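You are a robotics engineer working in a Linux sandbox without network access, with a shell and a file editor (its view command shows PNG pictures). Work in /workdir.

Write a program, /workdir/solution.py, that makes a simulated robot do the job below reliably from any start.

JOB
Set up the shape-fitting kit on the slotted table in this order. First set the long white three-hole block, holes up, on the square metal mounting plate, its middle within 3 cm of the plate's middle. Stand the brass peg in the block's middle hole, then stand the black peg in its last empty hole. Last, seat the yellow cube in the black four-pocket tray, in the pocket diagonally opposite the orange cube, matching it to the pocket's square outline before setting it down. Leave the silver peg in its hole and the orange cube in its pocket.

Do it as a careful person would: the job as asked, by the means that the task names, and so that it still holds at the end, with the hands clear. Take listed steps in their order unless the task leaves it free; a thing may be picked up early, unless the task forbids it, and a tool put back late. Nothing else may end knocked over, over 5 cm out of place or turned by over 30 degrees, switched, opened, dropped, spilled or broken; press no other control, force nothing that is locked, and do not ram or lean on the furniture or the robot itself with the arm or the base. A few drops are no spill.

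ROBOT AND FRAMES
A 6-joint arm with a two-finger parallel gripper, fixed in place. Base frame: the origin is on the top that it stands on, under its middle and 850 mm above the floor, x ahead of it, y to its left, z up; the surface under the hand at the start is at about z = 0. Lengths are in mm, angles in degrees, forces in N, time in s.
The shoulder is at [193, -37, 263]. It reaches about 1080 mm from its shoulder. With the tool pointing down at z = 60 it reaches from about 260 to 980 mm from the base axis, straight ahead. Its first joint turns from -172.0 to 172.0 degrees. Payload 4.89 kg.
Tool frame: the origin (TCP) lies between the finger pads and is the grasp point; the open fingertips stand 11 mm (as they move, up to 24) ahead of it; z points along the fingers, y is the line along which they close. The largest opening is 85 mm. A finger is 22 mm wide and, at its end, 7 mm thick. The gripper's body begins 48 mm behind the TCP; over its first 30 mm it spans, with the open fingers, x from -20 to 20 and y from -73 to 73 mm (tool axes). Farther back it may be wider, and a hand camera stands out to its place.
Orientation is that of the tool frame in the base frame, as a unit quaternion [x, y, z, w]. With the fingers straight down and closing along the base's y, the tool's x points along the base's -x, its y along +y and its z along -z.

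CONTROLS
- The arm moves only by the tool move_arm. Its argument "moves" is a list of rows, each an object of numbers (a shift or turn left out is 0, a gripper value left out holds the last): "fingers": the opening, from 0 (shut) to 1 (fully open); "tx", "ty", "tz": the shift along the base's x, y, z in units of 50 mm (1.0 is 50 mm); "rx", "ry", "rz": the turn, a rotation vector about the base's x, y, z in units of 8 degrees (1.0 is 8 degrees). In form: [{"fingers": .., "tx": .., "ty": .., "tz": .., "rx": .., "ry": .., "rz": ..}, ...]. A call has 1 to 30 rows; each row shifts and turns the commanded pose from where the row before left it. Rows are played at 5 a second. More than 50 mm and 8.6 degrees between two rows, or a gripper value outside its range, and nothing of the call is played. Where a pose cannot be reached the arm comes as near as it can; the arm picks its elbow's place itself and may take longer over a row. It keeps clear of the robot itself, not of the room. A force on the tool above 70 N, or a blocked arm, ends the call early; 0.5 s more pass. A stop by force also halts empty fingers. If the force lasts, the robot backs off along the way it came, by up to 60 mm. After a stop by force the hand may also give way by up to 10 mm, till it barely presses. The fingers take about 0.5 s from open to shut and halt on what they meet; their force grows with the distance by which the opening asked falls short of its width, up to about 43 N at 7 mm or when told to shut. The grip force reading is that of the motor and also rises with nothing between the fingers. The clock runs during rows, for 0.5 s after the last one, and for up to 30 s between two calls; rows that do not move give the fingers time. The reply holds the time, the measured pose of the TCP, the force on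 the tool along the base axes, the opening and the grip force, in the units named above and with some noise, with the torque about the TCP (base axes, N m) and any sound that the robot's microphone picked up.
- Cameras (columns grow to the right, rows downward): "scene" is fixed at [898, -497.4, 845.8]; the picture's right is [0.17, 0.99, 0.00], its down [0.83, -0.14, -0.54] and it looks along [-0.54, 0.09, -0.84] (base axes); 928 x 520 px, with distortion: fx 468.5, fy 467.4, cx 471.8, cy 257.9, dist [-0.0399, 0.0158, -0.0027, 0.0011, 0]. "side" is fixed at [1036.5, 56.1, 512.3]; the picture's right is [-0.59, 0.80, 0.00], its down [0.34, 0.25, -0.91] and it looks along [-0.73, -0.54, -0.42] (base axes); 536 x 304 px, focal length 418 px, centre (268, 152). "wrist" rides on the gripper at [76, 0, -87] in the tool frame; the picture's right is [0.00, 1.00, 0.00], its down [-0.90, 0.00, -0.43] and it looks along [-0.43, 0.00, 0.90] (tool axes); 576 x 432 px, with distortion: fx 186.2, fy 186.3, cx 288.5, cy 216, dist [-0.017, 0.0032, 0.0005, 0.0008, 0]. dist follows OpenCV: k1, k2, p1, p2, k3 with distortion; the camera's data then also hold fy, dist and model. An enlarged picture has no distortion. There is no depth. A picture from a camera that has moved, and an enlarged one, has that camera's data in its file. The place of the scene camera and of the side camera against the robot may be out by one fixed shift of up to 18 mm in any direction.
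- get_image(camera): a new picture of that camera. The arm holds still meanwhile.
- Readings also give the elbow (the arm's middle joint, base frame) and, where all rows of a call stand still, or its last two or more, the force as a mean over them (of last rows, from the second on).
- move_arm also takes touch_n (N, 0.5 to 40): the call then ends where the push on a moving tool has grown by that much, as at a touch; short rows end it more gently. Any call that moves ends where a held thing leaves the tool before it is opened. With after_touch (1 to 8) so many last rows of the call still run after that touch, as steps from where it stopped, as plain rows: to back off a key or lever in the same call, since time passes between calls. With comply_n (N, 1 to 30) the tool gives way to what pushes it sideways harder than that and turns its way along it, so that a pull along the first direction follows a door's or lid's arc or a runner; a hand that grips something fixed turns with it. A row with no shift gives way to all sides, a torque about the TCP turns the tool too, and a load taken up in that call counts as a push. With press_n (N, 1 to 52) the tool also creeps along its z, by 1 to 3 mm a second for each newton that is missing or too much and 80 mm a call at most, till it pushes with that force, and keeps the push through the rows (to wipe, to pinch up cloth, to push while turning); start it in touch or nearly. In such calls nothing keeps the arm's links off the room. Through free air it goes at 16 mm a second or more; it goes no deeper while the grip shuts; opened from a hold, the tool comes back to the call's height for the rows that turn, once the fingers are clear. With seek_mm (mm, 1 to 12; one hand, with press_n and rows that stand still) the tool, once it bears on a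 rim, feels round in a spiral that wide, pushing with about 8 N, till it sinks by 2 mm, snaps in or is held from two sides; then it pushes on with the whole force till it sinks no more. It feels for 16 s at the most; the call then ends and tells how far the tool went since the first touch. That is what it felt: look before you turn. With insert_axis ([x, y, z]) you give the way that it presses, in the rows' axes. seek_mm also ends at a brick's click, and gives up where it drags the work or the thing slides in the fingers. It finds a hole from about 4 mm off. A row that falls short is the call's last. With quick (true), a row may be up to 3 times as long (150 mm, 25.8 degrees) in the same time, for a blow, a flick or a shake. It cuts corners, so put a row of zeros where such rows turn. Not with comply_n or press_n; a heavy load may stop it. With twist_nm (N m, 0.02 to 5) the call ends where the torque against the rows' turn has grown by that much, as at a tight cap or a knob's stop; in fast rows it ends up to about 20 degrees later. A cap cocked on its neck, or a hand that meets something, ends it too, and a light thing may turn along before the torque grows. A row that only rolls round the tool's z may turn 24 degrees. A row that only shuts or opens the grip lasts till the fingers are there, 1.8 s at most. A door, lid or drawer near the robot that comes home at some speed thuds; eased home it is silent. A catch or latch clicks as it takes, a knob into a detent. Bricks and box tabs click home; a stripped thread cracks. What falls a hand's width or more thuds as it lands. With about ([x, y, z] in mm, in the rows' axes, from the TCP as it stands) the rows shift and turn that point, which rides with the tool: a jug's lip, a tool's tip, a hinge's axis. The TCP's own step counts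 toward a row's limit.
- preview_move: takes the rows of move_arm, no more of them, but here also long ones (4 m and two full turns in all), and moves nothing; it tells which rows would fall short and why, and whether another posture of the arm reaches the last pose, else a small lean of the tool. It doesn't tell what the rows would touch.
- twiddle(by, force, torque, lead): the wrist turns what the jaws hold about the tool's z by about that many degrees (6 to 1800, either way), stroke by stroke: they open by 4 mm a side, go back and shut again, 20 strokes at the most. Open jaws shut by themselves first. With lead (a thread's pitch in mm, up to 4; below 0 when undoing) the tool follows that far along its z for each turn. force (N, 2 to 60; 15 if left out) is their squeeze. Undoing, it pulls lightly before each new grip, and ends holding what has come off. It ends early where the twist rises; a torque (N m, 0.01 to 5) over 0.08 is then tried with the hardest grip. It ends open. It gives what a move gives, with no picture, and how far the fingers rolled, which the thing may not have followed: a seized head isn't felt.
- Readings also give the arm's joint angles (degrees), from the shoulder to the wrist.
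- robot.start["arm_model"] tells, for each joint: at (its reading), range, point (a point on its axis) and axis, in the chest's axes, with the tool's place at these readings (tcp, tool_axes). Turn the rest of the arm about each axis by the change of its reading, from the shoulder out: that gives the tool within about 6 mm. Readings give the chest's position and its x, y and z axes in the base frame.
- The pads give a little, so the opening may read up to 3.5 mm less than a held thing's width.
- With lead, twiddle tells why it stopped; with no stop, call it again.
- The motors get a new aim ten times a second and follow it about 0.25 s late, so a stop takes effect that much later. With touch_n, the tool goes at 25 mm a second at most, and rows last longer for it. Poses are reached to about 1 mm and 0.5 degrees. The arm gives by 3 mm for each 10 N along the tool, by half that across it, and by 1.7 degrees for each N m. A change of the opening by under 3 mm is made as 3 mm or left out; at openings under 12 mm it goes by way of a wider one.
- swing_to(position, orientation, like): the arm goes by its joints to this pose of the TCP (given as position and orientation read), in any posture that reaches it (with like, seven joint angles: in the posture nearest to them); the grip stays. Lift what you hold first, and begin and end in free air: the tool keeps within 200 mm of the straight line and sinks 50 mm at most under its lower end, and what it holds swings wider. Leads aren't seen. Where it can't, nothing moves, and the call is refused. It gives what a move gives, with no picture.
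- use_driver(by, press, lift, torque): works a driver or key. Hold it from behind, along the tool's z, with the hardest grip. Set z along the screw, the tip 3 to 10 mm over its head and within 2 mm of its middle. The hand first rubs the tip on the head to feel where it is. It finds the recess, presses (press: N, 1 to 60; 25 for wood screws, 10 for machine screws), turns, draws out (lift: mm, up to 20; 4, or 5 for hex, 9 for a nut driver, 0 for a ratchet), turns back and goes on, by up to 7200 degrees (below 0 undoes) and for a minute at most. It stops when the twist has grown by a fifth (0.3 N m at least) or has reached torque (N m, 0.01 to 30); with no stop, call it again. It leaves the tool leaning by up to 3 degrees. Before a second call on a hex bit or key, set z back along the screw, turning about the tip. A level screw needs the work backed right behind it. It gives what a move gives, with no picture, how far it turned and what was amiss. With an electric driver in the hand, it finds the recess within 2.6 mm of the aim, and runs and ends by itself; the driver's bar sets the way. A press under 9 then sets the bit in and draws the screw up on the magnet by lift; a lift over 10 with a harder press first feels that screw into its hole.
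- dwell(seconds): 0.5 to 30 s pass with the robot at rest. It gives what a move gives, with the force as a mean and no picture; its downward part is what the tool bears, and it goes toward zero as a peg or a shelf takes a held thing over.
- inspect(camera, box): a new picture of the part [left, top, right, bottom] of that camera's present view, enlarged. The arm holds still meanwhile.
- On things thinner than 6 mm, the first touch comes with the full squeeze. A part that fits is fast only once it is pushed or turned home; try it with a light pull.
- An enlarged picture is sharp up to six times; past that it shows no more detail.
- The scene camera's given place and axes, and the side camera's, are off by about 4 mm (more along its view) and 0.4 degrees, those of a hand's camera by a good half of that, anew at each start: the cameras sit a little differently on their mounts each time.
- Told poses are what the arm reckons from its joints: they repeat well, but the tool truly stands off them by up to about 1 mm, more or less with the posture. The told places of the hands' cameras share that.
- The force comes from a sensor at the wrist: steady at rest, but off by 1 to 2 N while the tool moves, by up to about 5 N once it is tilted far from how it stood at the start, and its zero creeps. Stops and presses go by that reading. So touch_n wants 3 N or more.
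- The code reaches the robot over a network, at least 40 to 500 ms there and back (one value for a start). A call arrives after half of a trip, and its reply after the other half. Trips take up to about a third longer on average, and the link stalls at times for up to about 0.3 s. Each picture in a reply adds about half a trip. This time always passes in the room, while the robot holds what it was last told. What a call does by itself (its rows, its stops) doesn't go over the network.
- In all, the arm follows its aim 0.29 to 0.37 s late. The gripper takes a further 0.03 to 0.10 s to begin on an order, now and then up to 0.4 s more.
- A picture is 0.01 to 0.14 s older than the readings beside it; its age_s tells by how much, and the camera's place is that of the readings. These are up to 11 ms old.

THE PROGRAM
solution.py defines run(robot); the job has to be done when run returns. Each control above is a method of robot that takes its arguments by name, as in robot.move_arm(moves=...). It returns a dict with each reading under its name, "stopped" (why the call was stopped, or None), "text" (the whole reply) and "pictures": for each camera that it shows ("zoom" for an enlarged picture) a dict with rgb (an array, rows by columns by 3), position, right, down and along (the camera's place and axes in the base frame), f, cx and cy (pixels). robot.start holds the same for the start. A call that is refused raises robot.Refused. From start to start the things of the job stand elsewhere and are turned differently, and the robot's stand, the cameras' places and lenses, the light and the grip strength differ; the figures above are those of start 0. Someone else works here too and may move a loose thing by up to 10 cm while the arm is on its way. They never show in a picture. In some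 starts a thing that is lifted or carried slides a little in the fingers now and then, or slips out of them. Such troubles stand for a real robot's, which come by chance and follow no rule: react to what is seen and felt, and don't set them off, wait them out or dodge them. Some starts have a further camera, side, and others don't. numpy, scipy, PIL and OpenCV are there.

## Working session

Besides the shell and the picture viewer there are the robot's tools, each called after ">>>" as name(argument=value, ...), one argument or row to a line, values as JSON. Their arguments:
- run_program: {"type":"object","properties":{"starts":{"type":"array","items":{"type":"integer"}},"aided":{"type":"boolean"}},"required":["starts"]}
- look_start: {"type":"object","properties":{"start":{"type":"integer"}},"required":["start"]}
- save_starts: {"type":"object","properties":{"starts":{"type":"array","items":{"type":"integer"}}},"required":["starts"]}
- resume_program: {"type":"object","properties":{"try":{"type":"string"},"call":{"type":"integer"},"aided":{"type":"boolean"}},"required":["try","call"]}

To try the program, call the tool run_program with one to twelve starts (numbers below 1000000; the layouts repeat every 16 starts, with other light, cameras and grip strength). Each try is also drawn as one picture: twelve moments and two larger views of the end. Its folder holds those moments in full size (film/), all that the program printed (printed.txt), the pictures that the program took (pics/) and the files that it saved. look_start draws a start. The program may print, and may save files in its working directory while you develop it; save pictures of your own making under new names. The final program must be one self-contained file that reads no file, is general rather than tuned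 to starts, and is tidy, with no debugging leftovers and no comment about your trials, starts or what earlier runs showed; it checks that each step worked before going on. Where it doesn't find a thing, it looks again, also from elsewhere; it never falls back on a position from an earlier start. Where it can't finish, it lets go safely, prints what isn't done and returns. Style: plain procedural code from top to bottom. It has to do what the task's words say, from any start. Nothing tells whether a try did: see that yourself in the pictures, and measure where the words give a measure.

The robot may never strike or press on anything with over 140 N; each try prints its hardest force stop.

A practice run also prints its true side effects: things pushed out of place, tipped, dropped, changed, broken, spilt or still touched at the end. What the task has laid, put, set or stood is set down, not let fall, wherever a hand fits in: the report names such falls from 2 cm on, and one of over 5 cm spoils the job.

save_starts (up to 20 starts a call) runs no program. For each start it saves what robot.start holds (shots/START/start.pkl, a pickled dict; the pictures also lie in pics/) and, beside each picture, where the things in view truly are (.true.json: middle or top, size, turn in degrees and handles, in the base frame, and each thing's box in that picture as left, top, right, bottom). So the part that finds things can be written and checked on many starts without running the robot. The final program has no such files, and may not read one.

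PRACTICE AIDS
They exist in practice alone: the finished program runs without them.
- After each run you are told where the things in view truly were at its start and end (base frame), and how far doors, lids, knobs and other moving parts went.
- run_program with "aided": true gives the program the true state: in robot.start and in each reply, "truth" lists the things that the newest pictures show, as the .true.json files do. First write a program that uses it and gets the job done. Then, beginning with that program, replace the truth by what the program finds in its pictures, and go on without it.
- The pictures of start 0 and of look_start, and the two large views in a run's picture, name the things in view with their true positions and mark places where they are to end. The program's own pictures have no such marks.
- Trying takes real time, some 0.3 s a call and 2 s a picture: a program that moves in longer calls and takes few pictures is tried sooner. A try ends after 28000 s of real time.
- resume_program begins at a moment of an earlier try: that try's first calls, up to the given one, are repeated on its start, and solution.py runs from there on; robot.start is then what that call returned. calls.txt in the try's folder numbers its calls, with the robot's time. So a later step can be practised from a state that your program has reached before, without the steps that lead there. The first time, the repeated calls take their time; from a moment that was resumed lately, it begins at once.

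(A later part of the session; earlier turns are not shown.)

```bash
cd /workdir && sed -n 1,45p runs/009_start9/log.txt | cut -c1-190; ls runs/009_start9 runs/009_start9/film | head -40; grep -h "feeder" runs/00[789]*/log.txt | cut -c1-150
```

```text
   67   search 0 False plate [ 248.3 -215.3    7.5] y-0 up1.00 s0.68 ERR [ 0.3 -0.3 -7.5] tiltNone ['0.95', '0.55', '0.43']
  102 calib plate [ 248.6 -214.7    7.5] y0 up1.00 s0.83 ERR [ 0.6  0.3 -7.5] tiltNone [ 1.1  0.4 -2.3] [-0.5  0.  -1.3]
  102   search 0 False feeder [ 627.7 -650.7   74.5] y90 up1.00 s0.67 ERR [-0.3 19.3 -0.5] tilt0 ['1.01', '0.60', '0.56']
  102   search 0 False tray [ 250.1 -545.2    9. ] y0 up1.00 s0.61 ERR [ 0.1 -0.2 -0. ] tilt0 ['1.07', '0.72', '0.59']
  102   search 0 False block [ 463.1 -171.1   15. ] y0 up1.00 s0.79 ERR [ 0.1 -0.1  0. ] tilt0 ['1.30', '0.52', '0.48']
  102   search 0 False yellow cube [  68.5 -861.6   25. ] y41 up1.00 s0.84 ERR [ 0.5 -0.6  0. ] tilt0 ['1.42', '0.47', '0.44']
  102   search 0 False brass peg [ 600.8 -325.    30. ] y0 up1.00 s0.58 ERR [0.8 0.  0. ] tilt0 ['0.97', '0.30', '0.28']
  102   search 0 False black peg [ 653.3 -459.1   30. ] y0 up1.00 s0.78 ERR [ 0.3 -0.1  0. ] tilt0 ['1.13', '0.57', '0.39']
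  102   search 0 False spare cube [ -48.3 -575.3   25. ] y3 up1.00 s0.85 ['1.23', '0.48', '0.48', '0.46', '0.44', '0.42']
  139 confirm #27 True block [ 462.8 -171.5   15. ] y0 up1.00 s0.81 ERR [-0.2 -0.5  0. ] tilt0 bl0.76 si0.69 si0.13
  139  pose [ 456.8 -171.5   23.7    0.1    0. ] 11.0
  146  again #28 block [ 463.  -171.4   15. ] y0 up1.00 s1.00 ERR [ 0.  -0.4  0. ] tilt0
  151  lower False [ 457.5 -171.4   24.     0.5   -0. ] [0.7, -0.2, 0.3]
  151  again #29 block [ 462.9 -171.4   15. ] y0 up1.00 s0.98 ERR [-0.1 -0.4  0. ] tilt0
  155  grip #30 [-5.4 -0.7  9.2] tilt -0.0 block [ 462.5 -171.6   59.3] y0 up1.00 s0.69 ERR [-0.5 -0.6  0.3] tilt0 F 23.0
  155  pose [ 243.1 -214.1   39.2    0.1   -0. ] 5.5
  155  route z99
  160  grip #31 [-5.3 -0.8  9.2] tilt 0.0 block [ 249.1 -215.5   90.6] y-0 up1.00 s0.66 ERR [ 0.1 -0.5  0.6] tilt0 F 22.6
  160  line [ -0.5   0.7 -60.5   0.1  -0.3] block [ 249.9 -215.4   77.8] y-0 up0.88 s0.35 ERR [  0.9  -0.4 -12.2] tilt0
  165  grip #32 [-5.7 -0.7  9. ] tilt 0.1 block [ 248.8 -214.9   44. ] y-0 up1.00 s0.66 ERR [-0.2 -0.9  0. ] tilt0 F 22.5
  165  line [ -0.2   0.1 -14.    0.1  -0.3] block [ 249.8 -215.2   27.6] y-0 up0.88 s0.16 ERR [  0.8  -1.2 -16.4] tilt0
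  168    SHORT [ 243.1 -214.1   31. ] [243.4, -214.2, 45.6]
  168  lower False [ 243.4 -214.2   45.6   -0.     0.3] [0.0, -0.4, -3.2]
  172  grip #33 [-5.6 -0.9  9. ] tilt 0.1 block [ 249.  -214.8   43.8] y-0 up1.00 s0.69 ERR [ 0.  -0.8 -0.2] tilt0 F 22.6
  172  line [ -0.5   0.1 -13.8   0.1   0.4] block [ 250.1 -214.6   29.7] y0 up0.88 s0.31 ERR [  1.1  -0.6 -14.3] tilt0
  175    stop [243.4, -213.8, 39.4] [-0.3, -0.2, -2.9] stopped in row 8: the force on the tool changed by as much as was aske
  175  lower True [ 243.4 -213.8   39.4    0.    -0.2] [-0.3, -0.2, -2.9]
  186 confirm #35 True block [ 248.7 -214.7   30. ] y-0 up1.00 s0.91 ERR [-0.3 -0.7 -0. ] tilt0 bl0.84 si0.71 si0.21
  186 ## The block is in place.
  193 confirm #37 True brass peg [ 600.1 -325.3   30. ] y0 up1.00 s0.88 ERR [ 0.1 -0.3  0. ] tilt0 
  193  pose [ 600.1 -325.3   53.9  -45.     0. ] 99.0
  199  again #38 brass peg [ 600.  -325.3   30. ] y0 up1.00 s0.97 ERR [-0.  -0.3  0. ] tilt0
  204  lower False [ 600.3 -325.3   54.2  -44.9   -0.2] [-0.6, -0.1, 0.5]
  204  again #39 brass peg [ 600.  -325.5   30. ] y0 up1.00 s0.94 ERR [ 0.  -0.5 -0. ] tilt0
  208  grip #40 [-0.3 -0.6 24.3] tilt 0.2 brass peg [ 599.6 -325.5   74.5] y-45 up1.00 s0.98 ERR [ 0.6 -0.5 -0.5] tilt0 F 23.0
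  208  pose [ 248.6 -214.7   74.2 -180.1   -0.2] 5.3
  208  route z129
  217  grip #41 [ 0.   0.6 24.9] tilt 0.5 brass peg [ 248.5 -215.4  104.4] y180 up1.00 s0.94 ERR [-0.5 -0.4 -0.6] tilt0 F 22.7
  217  line [  0.3   1.  -54.4   0.1   0.8] block [ 248.5 -214.4   30. ] y-0 up1.00 s0.99 ERR [-0.5 -0.4 -0. ] tilt0
  220  grip #42 [ 0.   0.4 24.7] tilt 1.1 brass peg [ 247.8 -214.6   89.3] y180 up1.00 s0.86 ERR [-0.2 -0.6 -0.7] tilt0 F 22.5
  220  line [  1.4   0.5 -39.3   0.1   0.7] block [ 248.9 -214.3   30. ] y-0 up1.00 s0.93 ERR [-0.1 -0.3 -0. ] tilt0
  222  grip #43 [ 0.   0.6 24.7] tilt 1.1 brass peg [ 249.4 -214.3   84.5] y-180 up1.00 s0.82 ERR [-0.6 -0.3 -0.5] tilt1 F 23.1
  222  line [ -0.5  -0.2 -34.5  -0.3  -0. ] block [ 248.8 -214.4   30. ] y-0 up1.00 s0.95 ERR [-0.2 -0.4 -0. ] tilt0
  226    stop [249.5, -213.8, 74.4] [-0.3, 0.4, 2.5] stopped in row 16: the force on the tool changed by as much as was ask
  226  lower True [ 249.5 -213.8   74.4 -179.8    1.1] [-0.3, 0.4, 2.5]
runs/009_start9:
calls.txt
film
film.png
log.txt
pics
printed.txt
shots.pkl
solution.py

runs/009_start9/film:
00_0s.png
01_21s.png
02_41s.png
03_60s.png
04_96s.png
05_144s.png
06_182s.png
07_216s.png
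08_254s.png
09_307s.png
10_362s.png
11_424s.png
   82   search 0 False feeder [ 649.5 -178.4   74.5] y-0 up1.00 s0.59 ERR [-20.5  -7.4  -0.5] tilt0 ['0.84', '0.63', '0.48']
   94   search 0 False feeder [ 705.1 -613.1   74.5] y45 up1.00 s0.36 ERR [-283.9 -654.1   -0.5] tilt0 ['0.58', '0.55', '0.55']
   88   search 0 False feeder [ 650.1 -122.2   74.5] y0 up1.00 s0.74 ERR [-19.9  -1.2  -0.5] tilt0 ['1.05', '0.75', '0.71']
   83   search 0 False feeder [ 629.9 -649.3   74.5] y90 up1.00 s0.68 ERR [ 1.9 20.7 -0.5] tilt0 ['0.94', '0.52', '0.52']
   86   search 0 False feeder [577.9 342.6  74.5] y45 up1.00 s0.67 ERR [-17.1 -10.4  -0.5] tilt0 ['1.00', '0.58', '0.57']
   85   search 0 False feeder [ 650.7 -170.6   74.5] y-0 up1.00 s0.74 ERR [-19.3   0.4  -0.5] tilt0 ['1.07', '0.60', '0.54']
   95   search 0 False feeder [ 651.1 -171.8   74.5] y0 up1.00 s0.74 ERR [-18.9  -0.8  -0.5] tilt0 ['1.06', '0.65', '0.63']
  121   search 0 False feeder [ 650.2 -164.6   74.5] y0 up1.00 s0.63 ERR [-19.8   6.4  -0.5] tilt0 ['0.98', '0.69', '0.60']
  110   search 0 False feeder [ 650.5 -166.    74.5] y0 up1.00 s0.62 ERR [-19.5   6.   -0.5] tilt0 ['0.95', '0.69', '0.57']
  106   search 0 False feeder [ 721.9 -650.7   74.5] y90 up1.00 s0.63 ERR [-6.1 19.3 -0.5] tilt0 ['0.93', '0.55', '0.46']
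  104   search 0 False feeder [ 628.  -650.2   74.5] y90 up1.00 s0.64 ERR [ 0.  19.8 -0.5] tilt0 ['0.99', '0.88', '0.61']
   94   search 0 False feeder [ 600.1 -177.5   74.5] y-0 up1.00 s0.45 ERR [-19.9  -6.5  -0.5] tilt0 ['0.76', '0.67', '0.56']
  111   search 0 False feeder [ 633.2 -649.4   74.5] y90 up1.00 s0.55 ERR [ 5.2 20.6 -0.5] tilt0 ['0.88', '0.54', '0.51']
  114   search 0 False feeder [974.9  55.3  74.5] y135 up1.00 s0.55 ERR [-14.1  14.3  -0.5] tilt0 ['0.83', '0.63', '0.63']
  109   search 0 False feeder [ 661.6 -178.    74.5] y0 up1.00 s0.46 ERR [-8.4 -7.  -0.5] tilt0 ['0.65', '0.55', '0.54']
  120   search 0 False feeder [ 733.8 -649.2   74.5] y90 up1.00 s0.63 ERR [ 5.8 20.8 -0.5] tilt0 ['0.91', '0.53', '0.47']
  111   search 0 False feeder [ 651.1 -171.8   74.5] y-0 up1.00 s0.59 ERR [-18.9  -0.8  -0.5] tilt0 ['0.92', '0.74', '0.70']
  108   search 0 False feeder [ 652.2 -171.1   74.5] y0 up1.00 s0.67 ERR [-17.8  -0.1  -0.5] tilt0 ['1.00', '0.81', '0.62']
  102   search 0 False feeder [ 627.7 -650.7   74.5] y90 up1.00 s0.67 ERR [-0.3 19.3 -0.5] tilt0 ['1.01', '0.60', '0.56']
```

```bash
cd /workdir && grep -h "confirm" runs/00[789]*/log.txt | grep -v False | awk '{ $1=""; $3=""; print }' | cut -c1-160 | grep -E "tray" | sort -k9 | head -70
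```

```text
 confirm  True tray [774.4 -3.9 9. ] y135 up1.00 s0.70 ERR [ 0.4 0.1 -0. ] tilt0 tr0.45 or0.96 ye0.88 or0.03 ye0.02 or0.00 ye0.00 or0.00 ye0.00
 confirm  True tray [ 350. -543.9 7.9] y-0 up1.00 s0.75 ERR [-0. 1.1 -1.1] tilt0 tr0.28 or0.84 ye0.98 or0.00 ye0.04 or0.00 ye0.00 or0.02 ye0.01
 confirm  True tray [ 546.1 -550.3 7.2] y90 up1.00 s0.77 ERR [ 1.1 -0.3 -1.8] tilt0 tr0.30 or0.90 ye0.80 or0.06 ye0.04 or0.00 ye0.00 or0.00 ye0.01
 confirm  True tray [774.7 -3.9 9. ] y135 up1.00 s0.85 ERR [ 0.7 0.1 -0. ] tilt0 tr0.76 or0.00 or1.00 or0.00 or0.00
 confirm  True tray [ 350.3 -545. 9. ] y0 up1.00 s0.59 ERR [ 0.3 0. -0. ] tilt0 tr0.20 or0.76 ye0.91 or0.04 ye0.02 or0.00 ye0.00 or0.02 ye0.01
 confirm  True tray [ 249.8 -545.3 9. ] y0 up1.00 s0.65 ERR [-0.2 -0.3 -0. ] tilt0 tr0.24 or0.76 ye0.99 or0.00 ye0.02 or0.00 ye0.00 or0.08 ye0.00
 confirm  True tray [ 350.2 -545.2 9. ] y0 up1.00 s0.77 ERR [ 0.2 -0.2 -0. ] tilt0 tr0.67 or0.79 or0.03 or0.00 or0.00
 confirm  True tray [ 349.8 -543.8 9. ] y0 up1.00 s0.79 ERR [-0.2 1.2 -0. ] tilt0 tr0.68 or0.87 or0.00 or0.00 or0.00
 confirm  True tray [ 251.7 -543.8 9. ] y0 up1.00 s0.80 ERR [ 1.7 1.2 -0. ] tilt0 tr0.48 or0.85 ye0.99 or0.04 ye0.01 or0.00 ye0.00 or0.01 ye0.01
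 confirm  True tray [ 250. -543.8 9. ] y0 up1.00 s0.80 ERR [-0. 1.2 0. ] tilt0 tr0.50 or0.83 ye0.99 or0.02 ye0.01 or0.00 ye0.00 or0.00 ye0.00
 confirm  True tray [ 249.9 -544.8 9. ] y0 up1.00 s0.85 ERR [-0.1 0.2 0. ] tilt0 tr0.49 or0.83 ye0.98 or0.00 ye0.00 or0.00 ye0.00 or0.05 ye0.02
 confirm  True tray [ 250. -545.3 9. ] y0 up1.00 s0.86 ERR [-0. -0.3 -0. ] tilt0 tr0.74 or0.79 or0.00 or0.00 or0.00
 confirm  True tray [ 249.8 -543.9 9. ] y0 up1.00 s0.88 ERR [-0.2 1.1 0. ] tilt0 tr0.75 or0.87 or0.00 or0.00 or0.00
 confirm  True tray [ 250.1 -544.9 9. ] y0 up1.00 s0.88 ERR [0.1 0.1 0. ] tilt0 tr0.76 or0.85 or0.01 or0.00 or0.00
 confirm  True tray [ 251.7 -543.7 9. ] y0 up1.00 s0.88 ERR [1.7 1.3 0. ] tilt0 tr0.75 or0.89 or0.01 or0.00 or0.00
 confirm  True tray [ 631.9 -137.8 9. ] y45 up1.00 s0.70 ERR [-1.1 0.2 -0. ] tilt0 tr0.44 or0.86 ye0.94 or0.00 ye0.01 or0.00 ye0.00 or0.01 ye0.03
 confirm  True tray [ 631.9 -137.6 9. ] y45 up1.00 s0.70 ERR [-1.1 0.4 -0. ] tilt0 tr0.61 or0.77 or0.00 or0.00 or0.00
 confirm  True tray [ 632.8 -137.7 9. ] y45 up1.00 s0.75 ERR [-0.2 0.3 0. ] tilt0 tr0.39 or0.83 ye0.98 or0.00 ye0.02 or0.00 ye0.00 or0.02 ye0.01
 confirm  True tray [ 632.8 -137.7 9. ] y45 up1.00 s0.78 ERR [-0.2 0.3 0. ] tilt0 tr0.66 or0.86 or0.00 or0.00 or0.00
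 confirm  True tray [ 493.9 -549. 9. ] y89 up1.00 s0.70 ERR [-1.1 1. 0. ] tilt0 tr0.39 or0.89 ye0.82 or0.03 ye0.05 or0.00 ye0.00 or0.09 ye0.01
 confirm  True tray [ 545. -549.4 9. ] y90 up1.00 s0.69 ERR [ 0. 0.6 -0. ] tilt0 tr0.30 or0.92 ye0.84 or0.09 ye0.02 or0.00 ye0.00 or0.00 ye0.03
 confirm  True tray [ 544.5 -550.4 9. ] y90 up1.00 s0.71 ERR [-0.5 -0.4 -0. ] tilt0 tr0.37 or1.00 ye0.83 or0.01 ye0.03 or0.00 ye0.00 or0.01 ye0.02
 confirm  True tray [ 545.9 -550.6 9. ] y90 up1.00 s0.73 ERR [ 0.9 -0.6 -0. ] tilt0 tr0.65 or0.00 or0.93 or0.06 or0.00
 confirm  True tray [ 546.9 -549.3 9. ] y90 up1.00 s0.73 ERR [ 1.9 0.7 -0. ] tilt0 tr0.40 or0.98 ye0.83 or0.03 ye0.02 or0.00 ye0.00 or0.03 ye0.03
 confirm  True tray [ 544.9 -549.3 9. ] y90 up1.00 s0.74 ERR [-0.1 0.7 -0. ] tilt0 tr0.28 or0.99 ye0.85 or0.08 ye0.06 or0.00 ye0.00 or0.01 ye0.02
 confirm  True tray [ 545. -550.3 9. ] y90 up1.00 s0.75 ERR [ 0. -0.3 -0. ] tilt0 tr0.31 or0.89 ye0.85 or0.07 ye0.02 or0.00 ye0.00 or0.01 ye0.01
 confirm  True tray [ 545.4 -550.2 9. ] y90 up1.00 s0.76 ERR [ 0.4 -0.2 -0. ] tilt0 tr0.48 or0.98 ye0.85 or0.07 ye0.00 or0.00 ye0.00 or0.00 ye0.02
 confirm  True tray [ 545.6 -549.9 9. ] y90 up1.00 s0.77 ERR [ 0.6 0.1 -0. ] tilt0 tr0.46 or0.98 ye0.84 or0.00 ye0.00 or0.00 ye0.00 or0.00 ye0.03
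 confirm  True tray [ 544.9 -500.1 9. ] y90 up1.00 s0.77 ERR [-0.1 -0.1 0. ] tilt0 tr0.49 or0.91 ye0.85 or0.02 ye0.06 or0.00 ye0.00 or0.00 ye0.01
 confirm  True tray [ 546.8 -549.2 9. ] y90 up1.00 s0.80 ERR [ 1.8 0.8 -0. ] tilt0 tr0.71 or0.00 or0.93 or0.03 or0.00
 confirm  True tray [ 544.5 -550.5 9. ] y90 up1.00 s0.80 ERR [-0.5 -0.5 -0. ] tilt0 tr0.71 or0.00 or0.98 or0.03 or0.00
 confirm  True tray [ 545. -550.4 9. ] y90 up1.00 s0.81 ERR [ 0. -0.4 0. ] tilt0 tr0.72 or0.00 or0.99 or0.01 or0.00
 confirm  True tray [ 545.2 -549.5 9. ] y90 up1.00 s0.82 ERR [ 0.2 0.5 -0. ] tilt0 tr0.72 or0.00 or0.97 or0.01 or0.00
 confirm  True tray [ 545.5 -550.5 9. ] y90 up1.00 s0.83 ERR [ 0.5 -0.5 -0. ] tilt0 tr0.74 or0.00 or0.99 or0.03 or0.00
 confirm  True tray [ 544.8 -549.3 9. ] y90 up1.00 s0.83 ERR [-0.2 0.7 -0. ] tilt0 tr0.73 or0.00 or1.00 or0.03 or0.00
 confirm  True tray [ 545.6 -549.9 9. ] y90 up1.00 s0.86 ERR [ 0.6 0.1 -0. ] tilt0 tr0.76 or0.00 or0.99 or0.01 or0.00
 confirm  True tray [ 494.2 -549.2 9. ] y90 up1.00 s0.86 ERR [-0.8 0.8 0. ] tilt0 tr0.76 or0.00 or0.97 or0.00 or0.00
 confirm  True tray [ 544.8 -500.2 9. ] y90 up1.00 s0.90 ERR [-0.2 -0.2 0. ] tilt0 tr0.81 or0.00 or1.00 or0.00 or0.00
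```

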